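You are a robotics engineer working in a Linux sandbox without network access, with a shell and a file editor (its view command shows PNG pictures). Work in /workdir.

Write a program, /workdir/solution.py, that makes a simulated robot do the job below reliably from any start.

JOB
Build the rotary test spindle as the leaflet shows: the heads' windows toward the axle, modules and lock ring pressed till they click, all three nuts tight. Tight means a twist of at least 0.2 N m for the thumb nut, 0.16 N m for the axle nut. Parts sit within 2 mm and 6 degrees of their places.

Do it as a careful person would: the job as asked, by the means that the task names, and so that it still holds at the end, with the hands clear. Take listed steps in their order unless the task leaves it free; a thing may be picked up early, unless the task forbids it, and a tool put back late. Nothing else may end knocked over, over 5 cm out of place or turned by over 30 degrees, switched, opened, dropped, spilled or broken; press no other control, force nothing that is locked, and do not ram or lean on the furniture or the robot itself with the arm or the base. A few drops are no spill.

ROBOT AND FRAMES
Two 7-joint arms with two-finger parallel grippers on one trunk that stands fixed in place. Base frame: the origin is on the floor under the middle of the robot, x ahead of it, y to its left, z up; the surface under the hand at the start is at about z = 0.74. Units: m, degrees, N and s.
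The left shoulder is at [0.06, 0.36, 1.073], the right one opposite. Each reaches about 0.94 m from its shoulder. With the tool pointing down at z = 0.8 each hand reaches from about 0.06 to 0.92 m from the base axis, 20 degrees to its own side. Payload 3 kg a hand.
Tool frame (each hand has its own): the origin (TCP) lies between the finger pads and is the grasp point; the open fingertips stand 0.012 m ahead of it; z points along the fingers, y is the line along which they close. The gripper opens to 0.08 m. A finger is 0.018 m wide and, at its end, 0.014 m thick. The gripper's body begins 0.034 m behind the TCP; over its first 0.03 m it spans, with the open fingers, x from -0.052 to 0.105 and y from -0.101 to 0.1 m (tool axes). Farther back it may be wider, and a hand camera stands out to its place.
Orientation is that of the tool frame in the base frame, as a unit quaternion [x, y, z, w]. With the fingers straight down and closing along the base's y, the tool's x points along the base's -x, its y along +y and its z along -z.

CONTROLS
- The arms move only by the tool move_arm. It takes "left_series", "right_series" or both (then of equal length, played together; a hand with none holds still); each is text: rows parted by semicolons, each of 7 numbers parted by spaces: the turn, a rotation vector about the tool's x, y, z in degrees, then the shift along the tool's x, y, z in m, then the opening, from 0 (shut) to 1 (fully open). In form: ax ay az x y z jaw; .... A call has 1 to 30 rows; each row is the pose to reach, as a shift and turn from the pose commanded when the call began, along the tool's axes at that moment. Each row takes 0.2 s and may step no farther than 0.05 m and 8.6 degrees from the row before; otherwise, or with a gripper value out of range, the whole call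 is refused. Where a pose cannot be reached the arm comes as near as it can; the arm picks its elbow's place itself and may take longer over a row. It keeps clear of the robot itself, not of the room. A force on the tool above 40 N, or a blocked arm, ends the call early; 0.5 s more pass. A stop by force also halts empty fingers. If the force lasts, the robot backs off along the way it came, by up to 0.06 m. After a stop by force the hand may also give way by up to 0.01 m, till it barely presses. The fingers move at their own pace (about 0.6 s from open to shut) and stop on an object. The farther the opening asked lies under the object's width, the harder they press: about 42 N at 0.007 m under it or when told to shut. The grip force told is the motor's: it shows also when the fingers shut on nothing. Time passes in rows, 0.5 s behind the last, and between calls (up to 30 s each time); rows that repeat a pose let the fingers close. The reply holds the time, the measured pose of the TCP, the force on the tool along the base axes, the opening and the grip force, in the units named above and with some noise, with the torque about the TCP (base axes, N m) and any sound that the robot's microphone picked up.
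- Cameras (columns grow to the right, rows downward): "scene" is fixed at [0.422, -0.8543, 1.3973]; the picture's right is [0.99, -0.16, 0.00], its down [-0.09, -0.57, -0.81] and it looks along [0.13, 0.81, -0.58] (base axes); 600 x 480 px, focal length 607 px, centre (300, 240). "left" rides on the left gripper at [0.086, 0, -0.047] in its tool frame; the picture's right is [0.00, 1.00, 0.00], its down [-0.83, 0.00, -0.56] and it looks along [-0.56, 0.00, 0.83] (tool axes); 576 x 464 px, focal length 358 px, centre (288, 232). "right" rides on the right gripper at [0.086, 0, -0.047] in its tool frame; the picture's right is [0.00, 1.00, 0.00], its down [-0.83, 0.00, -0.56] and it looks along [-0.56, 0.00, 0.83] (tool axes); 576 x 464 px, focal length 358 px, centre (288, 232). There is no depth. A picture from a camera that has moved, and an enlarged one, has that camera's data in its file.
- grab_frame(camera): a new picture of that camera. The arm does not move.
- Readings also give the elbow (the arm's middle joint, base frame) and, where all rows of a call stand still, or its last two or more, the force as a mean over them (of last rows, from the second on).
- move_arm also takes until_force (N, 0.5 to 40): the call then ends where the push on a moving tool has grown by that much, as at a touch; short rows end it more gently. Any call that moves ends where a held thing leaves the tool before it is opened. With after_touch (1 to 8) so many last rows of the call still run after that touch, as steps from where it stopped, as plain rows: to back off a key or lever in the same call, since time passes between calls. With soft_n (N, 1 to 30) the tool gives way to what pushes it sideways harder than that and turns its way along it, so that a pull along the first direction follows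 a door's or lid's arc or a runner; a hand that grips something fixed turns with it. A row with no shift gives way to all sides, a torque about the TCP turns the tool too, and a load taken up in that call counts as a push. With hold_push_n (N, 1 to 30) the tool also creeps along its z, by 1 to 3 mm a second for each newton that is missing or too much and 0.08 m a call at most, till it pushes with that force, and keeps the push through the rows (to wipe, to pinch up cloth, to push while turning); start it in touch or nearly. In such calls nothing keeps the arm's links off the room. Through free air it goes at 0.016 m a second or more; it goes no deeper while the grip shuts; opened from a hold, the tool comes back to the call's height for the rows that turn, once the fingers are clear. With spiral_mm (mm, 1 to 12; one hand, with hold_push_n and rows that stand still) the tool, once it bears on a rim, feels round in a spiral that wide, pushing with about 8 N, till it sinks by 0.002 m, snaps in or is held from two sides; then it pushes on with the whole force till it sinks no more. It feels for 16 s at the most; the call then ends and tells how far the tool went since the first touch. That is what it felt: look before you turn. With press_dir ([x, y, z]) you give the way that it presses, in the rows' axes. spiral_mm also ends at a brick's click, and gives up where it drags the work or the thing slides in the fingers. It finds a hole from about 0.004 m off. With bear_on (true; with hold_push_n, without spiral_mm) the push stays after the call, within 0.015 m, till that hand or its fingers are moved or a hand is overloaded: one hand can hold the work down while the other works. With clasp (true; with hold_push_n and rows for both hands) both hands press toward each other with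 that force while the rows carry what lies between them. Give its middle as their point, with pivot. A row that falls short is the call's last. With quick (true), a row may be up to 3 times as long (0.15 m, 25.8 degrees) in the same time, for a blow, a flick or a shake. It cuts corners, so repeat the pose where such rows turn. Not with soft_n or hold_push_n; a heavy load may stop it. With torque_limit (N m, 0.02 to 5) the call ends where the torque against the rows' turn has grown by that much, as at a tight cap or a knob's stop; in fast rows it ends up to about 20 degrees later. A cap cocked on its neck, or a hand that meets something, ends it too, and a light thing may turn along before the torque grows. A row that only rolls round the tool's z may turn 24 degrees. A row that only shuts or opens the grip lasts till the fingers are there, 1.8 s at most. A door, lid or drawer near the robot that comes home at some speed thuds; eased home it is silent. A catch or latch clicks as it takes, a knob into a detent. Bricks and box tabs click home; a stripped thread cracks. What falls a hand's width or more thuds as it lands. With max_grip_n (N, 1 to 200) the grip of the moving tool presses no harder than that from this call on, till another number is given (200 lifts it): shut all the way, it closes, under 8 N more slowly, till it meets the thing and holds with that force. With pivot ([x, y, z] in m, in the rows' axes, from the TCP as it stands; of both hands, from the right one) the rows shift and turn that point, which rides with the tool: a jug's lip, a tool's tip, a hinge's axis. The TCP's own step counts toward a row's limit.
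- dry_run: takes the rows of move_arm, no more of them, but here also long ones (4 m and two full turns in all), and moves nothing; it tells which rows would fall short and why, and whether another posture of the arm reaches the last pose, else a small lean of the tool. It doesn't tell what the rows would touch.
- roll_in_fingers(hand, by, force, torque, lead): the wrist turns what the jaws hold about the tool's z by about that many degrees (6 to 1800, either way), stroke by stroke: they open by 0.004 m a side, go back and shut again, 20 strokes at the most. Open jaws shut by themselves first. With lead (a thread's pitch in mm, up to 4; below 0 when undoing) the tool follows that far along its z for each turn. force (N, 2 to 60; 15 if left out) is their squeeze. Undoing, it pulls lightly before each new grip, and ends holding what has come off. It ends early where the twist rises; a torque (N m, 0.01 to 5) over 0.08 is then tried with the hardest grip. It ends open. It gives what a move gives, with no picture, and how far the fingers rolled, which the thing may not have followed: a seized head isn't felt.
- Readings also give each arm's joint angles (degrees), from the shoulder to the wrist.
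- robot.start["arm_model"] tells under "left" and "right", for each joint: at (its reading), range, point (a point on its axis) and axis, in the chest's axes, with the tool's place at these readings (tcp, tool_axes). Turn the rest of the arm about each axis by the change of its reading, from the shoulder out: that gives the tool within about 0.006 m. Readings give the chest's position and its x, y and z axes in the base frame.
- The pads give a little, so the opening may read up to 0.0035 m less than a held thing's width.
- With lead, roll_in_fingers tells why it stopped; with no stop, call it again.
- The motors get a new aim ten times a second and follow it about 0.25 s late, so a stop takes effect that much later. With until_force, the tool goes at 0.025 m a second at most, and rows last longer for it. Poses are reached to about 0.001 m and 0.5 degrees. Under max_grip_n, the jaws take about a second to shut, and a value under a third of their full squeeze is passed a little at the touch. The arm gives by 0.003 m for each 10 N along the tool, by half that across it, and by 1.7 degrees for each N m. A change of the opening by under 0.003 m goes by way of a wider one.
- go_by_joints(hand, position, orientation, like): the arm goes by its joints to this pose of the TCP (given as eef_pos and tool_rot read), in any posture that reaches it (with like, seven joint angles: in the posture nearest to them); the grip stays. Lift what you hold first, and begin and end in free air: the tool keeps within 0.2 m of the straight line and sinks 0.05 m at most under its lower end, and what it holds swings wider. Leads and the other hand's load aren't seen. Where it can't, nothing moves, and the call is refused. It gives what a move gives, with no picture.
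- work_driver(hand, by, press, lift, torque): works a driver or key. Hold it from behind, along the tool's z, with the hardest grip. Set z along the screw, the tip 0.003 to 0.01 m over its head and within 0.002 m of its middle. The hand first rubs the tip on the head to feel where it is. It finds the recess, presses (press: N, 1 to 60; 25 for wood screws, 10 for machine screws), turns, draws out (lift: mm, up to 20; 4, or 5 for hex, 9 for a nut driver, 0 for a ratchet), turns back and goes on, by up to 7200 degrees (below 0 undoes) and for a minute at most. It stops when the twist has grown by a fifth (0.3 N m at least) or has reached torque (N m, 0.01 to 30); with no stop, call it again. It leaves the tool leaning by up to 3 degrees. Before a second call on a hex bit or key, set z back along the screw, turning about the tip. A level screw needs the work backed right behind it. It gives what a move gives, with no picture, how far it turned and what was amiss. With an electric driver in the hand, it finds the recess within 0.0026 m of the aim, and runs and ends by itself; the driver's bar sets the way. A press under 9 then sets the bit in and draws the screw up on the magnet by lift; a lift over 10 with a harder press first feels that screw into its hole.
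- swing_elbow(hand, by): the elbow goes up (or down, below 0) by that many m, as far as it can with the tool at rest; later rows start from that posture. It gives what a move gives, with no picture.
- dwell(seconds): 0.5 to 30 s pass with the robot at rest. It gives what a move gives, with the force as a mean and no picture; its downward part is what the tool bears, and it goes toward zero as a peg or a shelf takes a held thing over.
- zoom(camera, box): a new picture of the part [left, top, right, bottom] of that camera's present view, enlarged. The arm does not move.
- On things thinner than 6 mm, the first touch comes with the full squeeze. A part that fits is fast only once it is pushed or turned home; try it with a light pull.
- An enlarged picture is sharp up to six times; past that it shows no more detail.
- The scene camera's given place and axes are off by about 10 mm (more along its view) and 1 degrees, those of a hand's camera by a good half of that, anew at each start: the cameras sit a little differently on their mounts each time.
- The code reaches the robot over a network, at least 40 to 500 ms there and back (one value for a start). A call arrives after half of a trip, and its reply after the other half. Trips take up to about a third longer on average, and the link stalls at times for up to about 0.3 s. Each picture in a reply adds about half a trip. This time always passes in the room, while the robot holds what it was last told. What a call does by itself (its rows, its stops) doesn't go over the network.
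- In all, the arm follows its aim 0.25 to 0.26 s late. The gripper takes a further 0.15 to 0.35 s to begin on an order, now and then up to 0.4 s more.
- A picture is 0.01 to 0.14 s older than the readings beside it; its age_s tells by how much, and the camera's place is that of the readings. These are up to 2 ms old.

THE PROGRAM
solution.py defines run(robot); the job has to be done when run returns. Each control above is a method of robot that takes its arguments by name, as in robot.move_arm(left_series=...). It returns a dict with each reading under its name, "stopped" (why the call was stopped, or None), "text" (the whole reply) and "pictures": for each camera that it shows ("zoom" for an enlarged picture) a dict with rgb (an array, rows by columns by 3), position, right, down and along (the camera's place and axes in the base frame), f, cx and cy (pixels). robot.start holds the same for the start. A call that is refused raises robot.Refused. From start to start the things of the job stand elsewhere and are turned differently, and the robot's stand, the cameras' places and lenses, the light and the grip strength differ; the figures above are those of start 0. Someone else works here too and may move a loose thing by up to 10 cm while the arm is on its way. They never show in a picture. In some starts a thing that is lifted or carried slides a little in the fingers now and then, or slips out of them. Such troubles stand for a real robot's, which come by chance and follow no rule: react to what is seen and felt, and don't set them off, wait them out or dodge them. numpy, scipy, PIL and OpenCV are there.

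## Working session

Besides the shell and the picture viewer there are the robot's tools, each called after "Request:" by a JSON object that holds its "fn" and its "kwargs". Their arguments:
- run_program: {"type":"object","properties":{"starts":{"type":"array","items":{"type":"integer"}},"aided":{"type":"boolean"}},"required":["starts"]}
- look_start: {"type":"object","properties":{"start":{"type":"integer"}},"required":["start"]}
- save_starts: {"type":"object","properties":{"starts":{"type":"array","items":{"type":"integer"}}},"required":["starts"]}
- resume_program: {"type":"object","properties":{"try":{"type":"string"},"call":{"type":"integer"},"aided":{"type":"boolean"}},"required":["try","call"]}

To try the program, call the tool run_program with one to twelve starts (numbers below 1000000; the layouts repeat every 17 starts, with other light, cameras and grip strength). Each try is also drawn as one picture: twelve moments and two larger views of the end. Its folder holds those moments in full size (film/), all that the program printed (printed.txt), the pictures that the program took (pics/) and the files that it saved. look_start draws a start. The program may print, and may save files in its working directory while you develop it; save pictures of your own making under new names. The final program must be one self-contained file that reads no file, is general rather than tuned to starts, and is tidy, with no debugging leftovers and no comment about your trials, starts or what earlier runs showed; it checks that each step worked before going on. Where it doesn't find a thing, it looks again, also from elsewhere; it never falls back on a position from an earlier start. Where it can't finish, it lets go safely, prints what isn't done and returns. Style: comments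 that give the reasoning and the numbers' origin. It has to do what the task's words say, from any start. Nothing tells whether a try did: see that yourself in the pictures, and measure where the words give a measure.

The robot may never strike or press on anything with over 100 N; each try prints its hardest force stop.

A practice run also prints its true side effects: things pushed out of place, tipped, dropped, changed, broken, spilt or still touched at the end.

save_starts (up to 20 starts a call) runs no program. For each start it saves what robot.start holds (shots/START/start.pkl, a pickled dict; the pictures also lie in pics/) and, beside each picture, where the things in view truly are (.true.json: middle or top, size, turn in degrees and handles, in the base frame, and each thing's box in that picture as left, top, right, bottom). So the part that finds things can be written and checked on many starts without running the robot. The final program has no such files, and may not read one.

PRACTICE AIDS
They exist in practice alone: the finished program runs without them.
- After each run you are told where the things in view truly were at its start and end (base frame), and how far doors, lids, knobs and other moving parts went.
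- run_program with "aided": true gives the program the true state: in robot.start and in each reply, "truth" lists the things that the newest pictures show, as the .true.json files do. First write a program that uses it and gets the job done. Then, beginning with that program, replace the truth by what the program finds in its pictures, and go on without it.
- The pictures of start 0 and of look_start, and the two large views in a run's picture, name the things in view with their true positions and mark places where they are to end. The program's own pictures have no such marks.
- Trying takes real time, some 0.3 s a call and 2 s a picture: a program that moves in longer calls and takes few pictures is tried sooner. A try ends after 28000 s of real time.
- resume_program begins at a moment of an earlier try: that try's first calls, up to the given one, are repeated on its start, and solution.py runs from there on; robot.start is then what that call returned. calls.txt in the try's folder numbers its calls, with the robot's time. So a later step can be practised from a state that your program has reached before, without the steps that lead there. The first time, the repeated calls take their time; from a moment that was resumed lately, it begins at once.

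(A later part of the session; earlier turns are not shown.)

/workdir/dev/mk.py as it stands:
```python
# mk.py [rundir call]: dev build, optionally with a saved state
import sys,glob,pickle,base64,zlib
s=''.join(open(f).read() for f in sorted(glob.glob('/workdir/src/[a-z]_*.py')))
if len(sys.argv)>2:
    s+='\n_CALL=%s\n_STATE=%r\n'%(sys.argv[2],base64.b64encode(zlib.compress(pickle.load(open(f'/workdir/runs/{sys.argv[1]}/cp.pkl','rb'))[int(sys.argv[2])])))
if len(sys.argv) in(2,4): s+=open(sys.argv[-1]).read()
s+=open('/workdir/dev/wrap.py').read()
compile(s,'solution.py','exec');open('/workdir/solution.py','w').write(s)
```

```bash
cd /workdir && cat src/g_work.py src/i_job.py
```

```text
# ------------------------------------------------------------------------- getting about and looking round

class Workplace:
    """Both arms, and how they get to know the bench."""

    # Tool places from which a hand's camera covers its half of the bench, about 0.3 m above it.
    LOOKOUTS = ((0.40, 0.46, 1.03), (0.66, 0.44, 1.03), (0.66, 0.14, 1.03), (0.40, 0.15, 1.03), (0.54, 0.02, 1.05))

    def __init__(self, robot):
        self.arms = [Arm(robot, side) for side in ("left", "right")]
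        self.bench = None
        self.offset = (0, 0)    # how far the lookouts are shifted outward and turned
        self.first_views = []
        self.searched = []      # places that have been looked at in vain for the part in hand

    def travel(self, arm, goal, load=NO_LOAD):
        way = free_way(self.bench, arm, goal, load) if self.bench else [at_height(arm.pose, goal[2, 3]), goal]
        arm.move(*way, step=0.03 if len(load) else arm.STEP)

    def park(self, arm):
        if apart(arm.pose, arm.rest) > 0.02:
            self.travel(arm, arm.rest)
        if arm.twisted:
            arm.untwist()

    def give_way_to(self, arm):
        """Only one arm at a time is over the bench."""
        for other in self.arms:
            if other is not arm or other.twisted:
                self.park(other)

    def overviews(self, arm):
        """Pictures of this arm's half of the bench."""
        self.give_way_to(arm)
        arm.opening = OPEN
        shift, yaw = self.offset
        views = []
        for x, y, z in self.LOOKOUTS:
            self.travel(arm, pointing_down((x, (y + shift) * arm.sign, z), yaw * arm.sign, -12))
            views.append(arm.look())
            keep("survey", views[-1])
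        return views

    def close_views(self, place):
        """Pictures of a place from up to three sides, taken at 0.2 m."""
        arm = max(self.arms, key=lambda arm: arm.sign * place[1] - 0.3 * length(arm.pose[:3, 3] - place))
        self.give_way_to(arm)
        arm.opening = OPEN
        views = {}
        for yaw, lean in itertools.product((-110, 0, 100, 50, -55), (-10, 15)):
            tool = pointing_down(place, arm.bearing(place) + yaw * arm.sign, lean) @ frame(-apply(CAMERA, UP * 0.2))
            if len(views) < 3 and yaw not in views and arm.reaches(tool) and not self.bench.near_leaflet(apply(tool, HAND_POINTS)):
                self.travel(arm, tool)
                views[yaw] = arm.look(place, 0.08)
                keep("close", views[yaw])
        return list(views.values())

    @staticmethod
    def find_plate(views, z):
        score, plate = max((search_all_over(view, PLATE, z, range(0, 360, 4)) for view in views), key=lambda pair: pair[0])
        if score < 0.4:
            raise Trouble("the base plate was not found")
        return plate

    def feel_plate(self, arm, plate):
        """The plate's height, by a touch on its free corner."""
        spot = apply(plate, (-0.052, 0.07, TIPS))
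        tool = min((pointing_down(spot, yaw_of(plate) + yaw) for yaw in (-45, 135)), key=arm.strain)
        arm.opening = 0.004
        arm.move(shifted(tool, UP * 0.1), shifted(tool, UP * 0.015))
        if not arm.feel(shifted(tool, -UP * 0.01), step=MM):
            raise Trouble("the base plate is not where it was seen")
        z = arm.pose[2, 3] - TIPS
        arm.move(shifted(tool, UP * 0.12))
        return z

    def find_mount(self, arm, far, z):
        """Measures the arm's camera on the plate; z is the plate's height, if it has been felt yet."""
        plate = self.find_plate(far, z or BENCH_HEIGHT + PLATE_THICK)
        near = []
        facing = flat(plate[:3, 3], arm.bearing(plate[:3, 3]))
        for yaw, tilt in ((-90, 0), (-30, 20), (30, -20), (90, 0)):
            arm.move(facing @ frame(turn=(tilt, 0, 0)) @ pointing_down((-0.03, 0, 0.15), yaw))
            near.append(arm.look())
        mount, plate = calibrate(near, plate, CAMERA, (24, 16, 10, 6, 4))
        if min(agreement([view], PLATE, plate, MM) for view in near) < 0.5:
            raise Trouble("the views of the base plate don't agree")
        plate = at_height(plate, z or self.feel_plate(arm, plate))
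        arm.mount, plate = calibrate(near + far, plate, mount, (16, 10, 6, 4, 3, 2, 2), rise=FIXED)
        note("cal", arm.side, plate[:3, 3] * 1e3, yaw_of(plate), (arm.mount - CAMERA)[:3, 3] * 1e3, np.array([agreement([view], PLATE, plate) for view in near]), agreement(near[:1], FINGERTIPS, near[0].tool))
        return plate

    def first_survey(self, offset):
        """Measures both cameras and finds everything on the bench."""
        self.offset, self.first_views, plate = offset, [], None
        for arm in self.arms:
            far = self.overviews(arm)
            plate = self.find_mount(arm, far, None if plate is None else plate[2, 3])
            self.first_views += far
        self.bench = Bench(plate)
        self.bench.find_all(self.first_views)
        for view in self.first_views:
            view.explain([solid for part in self.bench.loose for solid in part.solids()])

    def survey_again(self, kind, last_seen):
        """Maps the bench anew, and searches for the parts of this kind that are no longer where they were."""
        bench = self.bench
        views = [view for arm in self.arms for view in self.overviews(arm)]
        if not (bench.follow_plate(views) or bench.follow_plate(views, self.find_plate(views, bench.plate[2, 3]))):
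            raise Trouble("the base plate was not found")
        known = [part.pose for part in bench.loose if part.kind is kind]
        missing = bench.find_all(views).count(kind)
        # From afar a part that has fallen over may pass for upright, so none in a new place is trusted yet.
        new = [part for part in bench.loose
               if part.kind is kind and all(apart(part.pose, pose) > 4 * MM for pose in known)]
        bench.loose = [part for part in bench.loose if part not in new]
        odd = bench.odd_places(views, self.first_views, kind)
        below = np.r_[last_seen[:2], bench.z + bench.LYING]
        self.search(kind, missing + len(new), distinct(odd[:1] + [part.middle for part in new] + [below] + odd))

    def search(self, kind, count, places):
        """Looks closely at the likeliest places for so many parts. Places tried in vain move down the list."""
        ranks = [rank + 3 * sum(length(place - other) < 0.02 for other in self.searched)
                 for rank, place in enumerate(places)]
        for index in np.argsort(ranks)[:6]:
            if not count:
                return
            views = self.close_views(places[index])
            part = views and self.bench.recognise(views, kind, places[index])
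            if part:
                self.bench.loose.append(part)
                count -= 1
            else:
                self.searched.append(places[index])


# ------------------------------------------------------------------------- the job

class Job:
    ATTEMPTS = 12       # for each part, those included in which it is only set down elsewhere

    def __init__(self, robot):
        self.place = Workplace(robot)
        self.handling = None

    def survey(self):
        for offset in ((0, 0), (0.03, 20), (-0.03, -20), (0.015, 10)):
            try:
                return self.place.first_survey(offset)
            except Trouble as trouble:
                print(f"Looking again, as {trouble}.")
        raise Trouble("the bench could not be made out")

    def choose(self, step):
        """The plan for the handiest loose part of the step's kind; one that lies on the plate goes first."""
        bench = self.place.bench
        parts = [part for part in bench.loose if part.kind is step.kind]
        plans = [plan for part in parts if (plan := best_plan(bench, self.place.arms, part, step))]
        if not plans:
            raise Trouble(f"no {step.kind.name} {'can be got at' if parts else 'was found'}")
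        return min(plans, key=lambda plan: (bench.floor_at(plan.part.middle) < bench.plate[2, 3], plan.cost))

    def look_at_seat(self, step, views):
        """The part that the pictures show on the step's seat, or None, and whether it is all the way down."""
        bench = self.place.bench
        bench.follow_plate(views)
        part = bench.at_seat(step, views)
        keep("built", views[0], part)
        return part, bool(part) and (part.pose - bench.plate @ step.seat)[2, 3] < 1.7 * MM

    def check_seat(self, step, glance=None):
        """Enters the part on the step's seat as built or, if it is not home yet, as loose; tells whether one is there.

        A single picture can confirm that all is well; anything else is decided from several sides.
        """
        bench = self.place.bench
        part, down = self.look_at_seat(step, [glance]) if glance else (None, False)
        if not down:
            part, down = self.look_at_seat(step, self.place.close_views((bench.plate @ step.seat)[:3, 3]))
        if down and (self.handling.fast or not (step.clicks or step.torque)):
            seat = bench.plate @ step.seat
            part.pose = at_height(part.pose, seat[2, 3]) if part.kind is HEAD else seat
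            bench.built[step] = part
        elif part:
            bench.loose.append(part)
        return bool(part)

    def recover(self, step):
        """Frees the hand and finds out how things stand after a mishap."""
        place, handling = self.place, self.handling
        last_seen = seat = (place.bench.plate @ step.seat)[:3, 3]
        if handling:
            if handling.held is not None:
                handling.part.pose = handling.arm.pose @ handling.held
            last_seen = handling.part.middle
            place.bench.loose = [part for part in place.bench.loose if part is not handling.part]
            handling.arm.mishaps.append(handling.arm.aim.pose)
            handling.back_off()
            if handling.part not in place.bench.loose and length((last_seen - seat)[:2]) < 0.03:
                if self.check_seat(step):
                    return
        place.survey_again(step.kind, last_seen)

    def do(self, step):
        bench, trouble = self.place.bench, None
        self.place.searched = []
        for arm in self.place.arms:
            arm.mishaps = []
        for _ in range(self.ATTEMPTS):
            try:
                if trouble:
                    self.recover(step)
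                self.handling = trouble = None
                checkpoint(self, step.kind.name)
                if step not in bench.built:
                    self.handling = Handling(self.place, step, self.choose(step))
                    if self.handling.build_in() and not self.check_seat(step, self.handling.arm.look()):
                        raise self.handling.trouble("does not show on its seat")
                if step in bench.built:
                    return
            except Trouble as mishap:
                trouble = mishap
                note("TROUBLE", trouble)
                print(f"Trying again, as {trouble}.")
        raise trouble or Trouble(f"the {step.kind.name} could not be gripped for fitting")

    def stand_clear(self):
        """Leaves nothing in the fingers, and takes both hands away from the work."""
        for _ in range(3):
            try:
                if self.handling:
                    self.handling.back_off()
                for arm in self.place.arms:
                    self.place.park(arm)
                return
            except Trouble as trouble:
                print(f"The hands are not clear yet, as {trouble}.")


def run(robot):
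    job = resumed(robot) or Job(robot)
    try:
        if not job.place.bench:
            job.survey()
        for step in job.place.bench.undone:
            job.do(step)
    except Trouble as trouble:
        print(f"Stopped, as {trouble}.")
    job.stand_clear()
    undone = job.place.bench.undone if job.place.bench else STEPS
    print("Not fitted: " + ", ".join(step.kind.name for step in undone) + "." if undone else "The spindle is built.")
```

```bash
cd /workdir && cat src/h_hand.py
```

```text
# ------------------------------------------------------------------------- handling one part

class Handling:
    """One arm's dealings with one part, from taking it up to letting it go."""

    HOVER = 0.035       # over a part's guide: room for a look at the plate, and for a part that has slid down
    STROKE = 135        # a nut is turned between this wrist angle and its opposite
    PITCH = 1 * MM      # of the M6 threads

    def __init__(self, place, step, plan):
        self.place, self.bench, self.step, self.plan = place, place.bench, step, plan
        self.arm, self.part, self.kind = plan.arm, plan.part, step.kind
        self.held = None            # the part's pose in the tool frame, while it is in the fingers
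        self.first_sight = 0.0      # how well it showed there
        self.fast = False           # whether its latch has clicked or its nut is tight

    def trouble(self, what):
        return Trouble(f"the {self.kind.name} {what}")

    def look_at_part(self, margin):
        return self.arm.look(self.part.middle, self.kind.shape.radius + margin)

    # ---- taking it up

    def above_part(self, room):
        """The pose for gripping, drawn back upward (square to the closing line) till the fingertips have this room."""
        tool = self.part.pose @ self.plan.grip.tool
        away = UP - tool[2, 1] * tool[:3, 1]
        top = apply(self.part.pose, self.kind.corners)[:, 2].max()
        return shifted(tool, away / away[2] * (top + room - apply(tool, finger_points(self.arm.opening))[:, 2].min()))

    def sight(self, view, radius, any_heading=False):
        before = self.part.pose  # DEV
        found = self.part.locate(view, radius, any_heading)
        note("seen", self.kind.name, self.part.agreement([view]), (self.part.pose - before)[:3, 3] * 1e3, self.part.pose[:3, 3] * 1e3, yaw_of(self.part.pose))
        keep("seen", view, self.part)
        if not found:
            raise self.trouble("is not where it was")

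    def take(self):
        arm, part = self.arm, self.part
        self.place.give_way_to(arm)
        arm.opening = min(OPEN, self.plan.grip.span + 0.03)
        self.place.travel(arm, self.above_part(0.06))
        self.sight(arm.look(), 0.02, any_heading=True)
        self.plan = best_plan(self.bench, [arm], part, self.step)
        if not self.plan:
            raise self.trouble("is out of reach")
        arm.opening = self.plan.take.opening
        self.place.travel(arm, self.above_part(0.01))
        self.sight(self.look_at_part(0.01), 0.004)
        tool = part.pose @ self.plan.grip.tool
        if length(turn_of(inverse(tool) @ arm.pose)) > 10:
            raise self.trouble("has been turned")
        for _ in range(3):
            if apart(arm.pose, tool) > 1.3 * MM:
                arm.feel(tool, 4, step=2 * MM)
        if apart(arm.pose, tool) > 2.5 * MM:
            raise self.trouble("could not be got between the fingers")
        arm.set_fingers(0)
        # The pads give, so the opening reads up to 3.5 mm too little.
        if not -4 * MM < arm.width - self.plan.grip.hold.width < 2 * MM:
            raise self.trouble("is not in the fingers as meant")
        self.bench.loose.remove(part)
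        self.held = self.plan.grip.held

    def measure_hold(self):
        """Finds just how it sits in the fingers; tells whether that could be seen."""
        view, grip, before = self.look_at_part(0.006), self.plan.grip, self.part.pose
        # The fingers have centred and squared it, and it still stands on the floor: only its place along them is open.
        axes = flat((*(view.tool @ self.held)[:2, 3], before[2, 3]), yaw_of(view.tool))
        pose = shifted(axes, axes[:3, 0] * (axes[:3, 0] @ (before - axes)[:3, 3])) @ flat((0, 0, 0), -grip.hold.yaw)
        self.part.pose = fit([view], self.kind.shape, pose, (10, 6, 4, 3), (1, 0.3, FIXED, FIXED, FIXED, FIXED), axes)
        self.held, self.first_sight = inverse(view.tool) @ self.part.pose, self.part.agreement([view])
        note("held", self.held[:3, 3] * 1e3, self.first_sight, "width", self.arm.width * 1e3, self.arm.side, "lean", grip.lean)
        keep("shut", view, self.part)
        return self.first_sight > 0.45

    def comes_loose(self, by=0.01):
        """Pulls lightly upward; tells whether the part came along."""
        before = self.arm.pose
        return not self.arm.feel(shifted(self.arm.aim.pose, UP * by), 5) and self.height(before) > 1.6 * MM

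    def carry(self, tool):
        self.place.travel(self.arm, tool, apply(self.held, self.kind.points))
        self.check_grip()

    def check_grip(self):
        self.part.pose = self.arm.pose @ self.held
        if self.arm.width < 4 * MM:
            self.held = None
            raise self.trouble("has slipped out of the fingers")

    def sits_true(self):
        """Whether it still sits in the fingers well enough for fitting. A slide straight down is allowed for."""
        view = self.look_at_part(0.008)
        shape, before = self.kind.shape, view.tool @ self.held
        spare = self.kind.height - self.kind.tips - self.plan.grip.rise - 4 * MM
        poses = [fit([view], shape, shifted(before, -UP * slide), (8, 5, 3), (FIXED, FIXED, 2, FIXED, FIXED, FIXED))
                 for slide in np.arange(0, max(spare, MM), MM)]
        self.part.pose = max(poses, key=lambda pose: evidence([view], shape, pose))
        if apart(self.part.pose, before) > 0.6 * MM:
            self.held = inverse(view.tool) @ self.part.pose
        note("carried", (self.part.pose - before)[2, 3] * 1e3, self.part.agreement([view]) / self.first_sight, self.arm.width * 1e3)
        keep("carried", view, self.part)
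        return self.part.agreement([view]) > 0.68 * self.first_sight

    # ---- letting it go

    def let_go(self, opening):
        self.arm.relax()
        self.arm.set_fingers(opening)
        self.held = None
        self.arm.move(shifted(self.arm.aim.pose, UP * 0.05))

    def resting_places(self):
        """Stances for setting it down on the bare bench and how it would then lie, the best first."""
        arm, grip, kind = self.arm, self.plan.grip, self.kind
        for spot in self.bench.free_spots(kind, arm.pose[:3, 3]):
            options = []
            for yaw in range(0, 360, 30):
                put, settled = (self.bench.lying(kind, spot, pointing_down(spot, yaw, lean) @ grip.held)
                                for lean in (grip.put_lean, grip.lean - grip.tilt))
                stance = Stance(self.bench, arm, self.part, grip, shifted(put @ inverse(grip.held), UP * 0.004))
                if stance.cost < np.inf and not arm.mishaps_near(stance.tool):
                    options.append((stance, settled))
            yield from sorted(options, key=lambda option: option[0].cost)

    def set_aside(self):
        """Sets it down where it can be taken anew, if possible so that the next grip leads straight on."""
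        best = (np.inf, None, None)
        for stance, settled in itertools.islice(self.resting_places(), 20):
            then = best_plan(self.bench, self.place.arms, Part(self.kind, settled), self.step)
            best = min(best, (then.cost if then else 1000, stance, settled), key=lambda option: option[0])
            if then and (then.put or self.plan.grip.tilt and abs(then.grip.tilt) < abs(self.plan.grip.tilt)):
                break
        _, stance, settled = best
        if not stance:
            raise self.trouble("has no room on the bench")
        note("STAGE", settled[:3, 3], self.plan.grip.lean, self.plan.grip.tilt)
        self.carry(shifted(stance.tool, UP * 0.04))
        self.arm.feel(shifted(stance.tool, -UP * 0.012), step=2 * MM)
        self.check_grip()
        self.part.pose = settled
        self.bench.loose.append(self.part)
        self.let_go(stance.opening)

    # ---- fitting it

    def line_up(self, at_seat):
        """Brings it over its seat, unless it is there already; gives the tool's pose for when it is home."""
        arm, bench, step = self.arm, self.bench, self.step
        yaw = yaw_of((arm.pose if at_seat else self.plan.put.tool) @ self.held) - yaw_of(bench.plate @ step.seat)
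        if self.kind.period:
            yaw -= wrap(yaw, self.kind.period)
        if not at_seat:
            if step.torque:
                yaw += self.STROKE - arm.wrist_turn(self.plan.put.tool)
            self.carry(shifted(bench.plate @ step.seat @ flat((0, 0, 0), yaw) @ inverse(self.held), UP * (step.depth + self.HOVER)))
            if not self.sits_true():
                return None
        view = arm.look()
        view.hiding += self.part.solids()
        keep("over", view, self.part)
        if not bench.follow_plate([view]):
            raise Trouble("the base plate is not where it was")
        home = bench.seat_of(step, [view]) @ flat((0, 0, 0), yaw) @ inverse(self.held)
        if not at_seat and arm.feel(shifted(home, UP * (step.depth + 3 * MM)), step=5 * MM):
            raise self.trouble("met something over its seat")
        return home

    @property
    def clicked(self):
        return self.step.clicks and self.arm.clicks > 0

    def height(self, home):
        return self.arm.pose[2, 3] - home[2, 3]

    def insert(self, home):
        """Lowers it into its guide. Where it lands on a rim, it is rubbed round in widening circles till it drops."""
        arm, lowest = self.arm, home[2, 3] - 3 * MM
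        arm.feel(at_height(home, lowest), step=2 * MM)
        note("landed", (arm.pose - home)[:3, 3] * 1e3, arm.force)
        # The arm may stand a millimetre off its aim; the circles make up for that.
        middle = (arm.aim.pose + 0.7 * (home - arm.unloaded))[:2, 3]
        radii = [0.6, 0.9, 0.5, 1.3, 1.0, 1.7, 2.2]
        tries = 0
        while self.height(home) > self.step.caught and not self.clicked:
            if tries == len(radii):
                raise self.trouble("did not find its guide")
            before = self.height(home)
            arm.rub(middle, radii[tries] * MM)
            note("rubbed", radii[tries], (arm.pose - home)[:3, 3] * 1e3, arm.force)
            self.check_grip()
            tries += 1
            if self.height(home) < before - 2 * MM:     # it is through one rim, and may come on another
                middle, tries = middle + (arm.GIVE * arm.force)[:2], 0
                if arm.force[2] < 2:
                    arm.feel(at_height(arm.aim.pose, lowest), step=2 * MM)
                    note("landed", (arm.pose - home)[:3, 3] * 1e3, arm.force)

    def press(self, home):
        """Presses it home; one with a latch harder each time, but no more once it has clicked."""
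        arm = self.arm
        for force in (6, 16, 24, 30) if self.step.clicks else (6,):
            if not self.clicked:
                arm.push(force, [arm.aim.pose] * 6)
                note("pressed", (arm.pose - home)[:3, 3] * 1e3, arm.force)
        if self.step.clicks and not self.clicked:
            # One that has latched at an earlier attempt clicks no more, but it is down and stands a pull.
            down = self.height(home) < MM
            arm.relax()
            if not down or self.comes_loose(4 * MM):
                raise self.trouble("did not click")

    def stroke(self, home, start, end, pace, torque):
        """Grips the nut anew with the wrist at `start` and turns it on; tells whether the twist rose to the torque."""
        arm = self.arm
        place = (*(arm.aim.pose[:2, 3] + (arm.GIVE * arm.force)[:2] / 2), home[2, 3] + self.PITCH * (start - end) / 360)
        arm.set_fingers(self.plan.grip.span + 0.01)
        arm.move(pointing_down(place, yaw_of(arm.aim.pose)))
        arm.send(arm.rolled(start, 23))
        arm.aim.correct(arm.pose)
        arm.set_fingers(0)
        self.check_grip()
        reached = arm.send(arm.rolled(end, pace, self.PITCH), torque_limit=round(torque, 3))
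        note("rolled", start - arm.wrist_turn(arm.pose), reached, torque, (arm.pose - home)[:3, 3] * 1e3, arm.force, arm.width * 1e3)
        return reached

    def start_thread(self):
        """Turns a nut on under a light push, till it stands a pull."""
        arm = self.arm
        for _ in range(3):
            arm.push(3, arm.rolled(-self.STROKE, 15))
            if not self.comes_loose(4 * MM):
                note("started", True, np.zeros(3))
                return
            note("started", False, np.zeros(3))
            arm.push(3, arm.rolled(self.STROKE, 15))
        raise self.trouble("did not take the thread")

    def screw(self, home):
        """Runs a nut down its thread and tightens it."""
        arm, torque = self.arm, self.step.torque
        if self.height(home) > self.step.caught / 2:
            self.start_thread()
        arm.relax()
        # Each new grip is a quarter turn off the last, so that the fingers centre the nut both ways in turn.
        # The thread is about nine such strokes long.
        if not any(self.stroke(home, self.STROKE, -self.STROKE, 23, 0.6 * torque) for _ in range(16)):
            raise self.trouble("did not come to its seat")
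        # It gets half as much again as is asked. Weak fingers slip before that, though each try
        # takes it a little farther; in the end no less than the asked twist must show.
        for share in [1.5] * 4 + [1.1] * 6 + [1.0] * 3:
            now = arm.wrist_turn(arm.aim.pose)
            start = now + 90 if now + 90 < self.STROKE else now - 90
            if self.stroke(home, start, start - 90, 6, share * torque):
                return
        raise self.trouble("did not get tight")

    def build_in(self):
        """Takes the part and fits it; tells whether it did so, or only set it aside for a better grip."""
        arm, step = self.arm, self.step
        self.take()
        at_seat = self.bench.over_seat(step, self.part.pose)
        direct = self.plan.put and self.measure_hold()
        if not (direct and at_seat) and not self.comes_loose():
            raise self.trouble("is caught on something")
        home = self.line_up(at_seat) if direct else None
        if home is None:
            self.set_aside()
            return False
        checkpoint_over(self, home)
        arm.clicks = 0
        self.insert(home)
        if step.torque:
            self.screw(home)
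        else:
            self.press(home)
        self.fast = True
        self.let_go(self.plan.put.opening)
        return True

    def back_off(self):
        """Frees the hand after a mishap: a part that is still held is set aside, unless it has got fast."""
        arm = self.arm
        arm.relax()
        if self.held is not None and arm.opening == 0 and arm.width > 4 * MM:
            if self.comes_loose(0.045):
                self.set_aside()
                return
            arm.relax()
        self.held = None
        if arm.opening == 0:
            arm.set_fingers(arm.width + 0.006)
        arm.move(at_height(arm.aim.pose, max(arm.pose[2, 3], self.bench.z + 0.11)), step=0.02)
```

```bash
cd /workdir && python3 dev/mk.py && cp -r src src_v024 && cp solution.py dev/sol_024.py && tail -5 solution.py && cat dev/sum.py && cat dev/p8.py
```

```text
def run(robot):
    t=_time.time()
    try: _run(_Log(robot))
    except Exception as e: _LOG.note(_tb.format_exc());print("DEV CRASH",repr(e))
    finally: _pickle.dump(_KEPT,open('kept.pkl','wb'));_pickle.dump(_CP,open('cp.pkl','wb'));_LOG.note('real time',round(_time.time()-t),'cpu',round(_time.process_time()))
import sys,re,glob
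runs=[r for a in sys.argv[1:] for r in sorted(glob.glob(f'/workdir/runs/{a}' + ('' if 'start' in a else '_*')))]
for run in runs:
    print('==',run.split('/')[-1],end='');t=''
    for l in open(f'{run}/log.txt'):
        if not l.startswith('   #'):
            m=re.search(r'heard: [^|]*',l)
            if m: print(' <%s>'%(m[0][7:].strip()),end='')
            m=re.search(r' t=(\d+)',l);t=m[1] if m else t
            if 'REFUSED' in l or 'go_by' in l: print(' <%s>'%l[:40].strip(),end='')
            if 'STOP' in l and 'touch' not in l and 'torque grew' not in l: print(' <@%s>'%(l.split()[0]),end='')
            continue
        w=l[5:].replace('[',' ').replace(']',' ').split();f=lambda *i:','.join('%.1f'%float(w[k]) for k in i)
        if w[0]=='=====':
            if w[1]!='over': print('\n'+w[-1],w[-3][:4],end='')
        elif w[0]=='landed': print(' L'+f(3),end='')
        elif w[0]=='rubbed': print(' r'+f(4),end='')
        elif w[0]=='pressed': print(' P'+f(3),end='')
        elif w[0]=='started': print(' S'+w[1][0]+f(4),end=' ')
        elif w[0]=='rolled': print('.' if w[2]=='False' and float(w[1])>200 else ' %d%s%s'%(float(w[1]),w[2][0],w[3][2:]),end='')
        elif w[0]=='carried' and (abs(float(w[1]))>0.3 or float(w[2])<0.8): print(' C'+f(1,2),end='')
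        elif w[0]=='held' and float(w[4])<0.7: print(' H'+f(4),end='')
        elif w[0]=='plate' and (float(w[6])<0.8 or max(abs(float(w[1])),abs(float(w[2])))>2.5): print(' PL'+f(1,2,6),end='')
        elif w[0]=='built': print(' B'+f(3,4),end='')
        elif w[0]=='recognised': print(' ?(%.0f,%.0f,%.0f t%.0f %s)'%(*map(float,w[3:7]),w[8]),end='')
        elif w[0]=='STAGE': print(' STAGE',end='')
        elif w[0] in('TROUBLE','real','Traceback') or w[0]=='missing' and len(w)>1: print(' !'+re.sub(r'TROUBLE (the )?|stopped in row','',' '.join(w[:14])),end='')
    print(' sim',t)

def run(robot):
    job=Job(robot);job.survey();place=job.place;bench=place.bench
    rng=np.random.default_rng(int(robot.start['left_eef_pos'][0]*1e4))
    kinds=[HEAD,MODULE,THUMB_NUT,BRACKET,LEVEL,SPACER,AXLE_NUT,HUB,BEARING,LOCK_RING,DISC]
    w=np.array([3,3,2,2,2,2,2,1.5,1,1,1.]);kinds=[kinds[i] for i in rng.choice(11,5,False,w/w.sum())]
    for kind in kinds:
        step=[s for s in STEPS if s.kind is kind][0]
        try:
            checkpoint(job,'DROP '+kind.name)
            h=job.handling=Handling(place,step,job.choose(step));arm=h.arm
            h.take();h.comes_loose()
            others=[p.pose for p in bench.loose if p.kind is kind]
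            seat=(bench.plate@step.seat)[:3,3];p=arm.pose[:3,3];way=unit((seat-p)*[1,1,0])
            at=p+(seat-p)*rng.uniform(0.1,0.9);at[0]=min(at[0],0.66);at[2]=bench.z+0.09+kind.tips
            h.carry(pointing_down(at,arm.bearing(at)-45*arm.sign,rng.choice([-42,-35,28])))
            arm.opening=min(OPEN,arm.width+0.02)
            arm.send([shifted(arm.aim.pose,way*0.008*i+UP*0.001*i) for i in range(1,6)])
            h.part.pose=arm.pose@h.held;h.held=None
        except Trouble as t:
            note('TROUBLE probe',t);job.recover(step);continue
        trouble=True
        for arm in place.arms: arm.mishaps=[]
        for _ in range(8):
            try:
                if trouble: job.recover(step)
                job.handling=trouble=None
                checkpoint(job,kind.name)
                parts=[p for p in bench.loose if p.kind is kind and all(apart(p.pose,o)>0.005 for o in others)]
                if not parts: raise Trouble('none found')
                plan=best_plan(bench,place.arms,parts[0],step)
                if not plan: raise Trouble('no plan')
                h=job.handling=Handling(place,step,plan)
                if plan.put:
                    h.take();ok=h.measure_hold();h.comes_loose();h.set_aside();print(kind.name,'ok',ok,_,end='; ');break
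                h.take();h.comes_loose();h.set_aside()
            except Trouble as t:
                trouble=t;note('TROUBLE',t)
        else: print(kind.name,'FAILED',end='; ')
    job.stand_clear()
```

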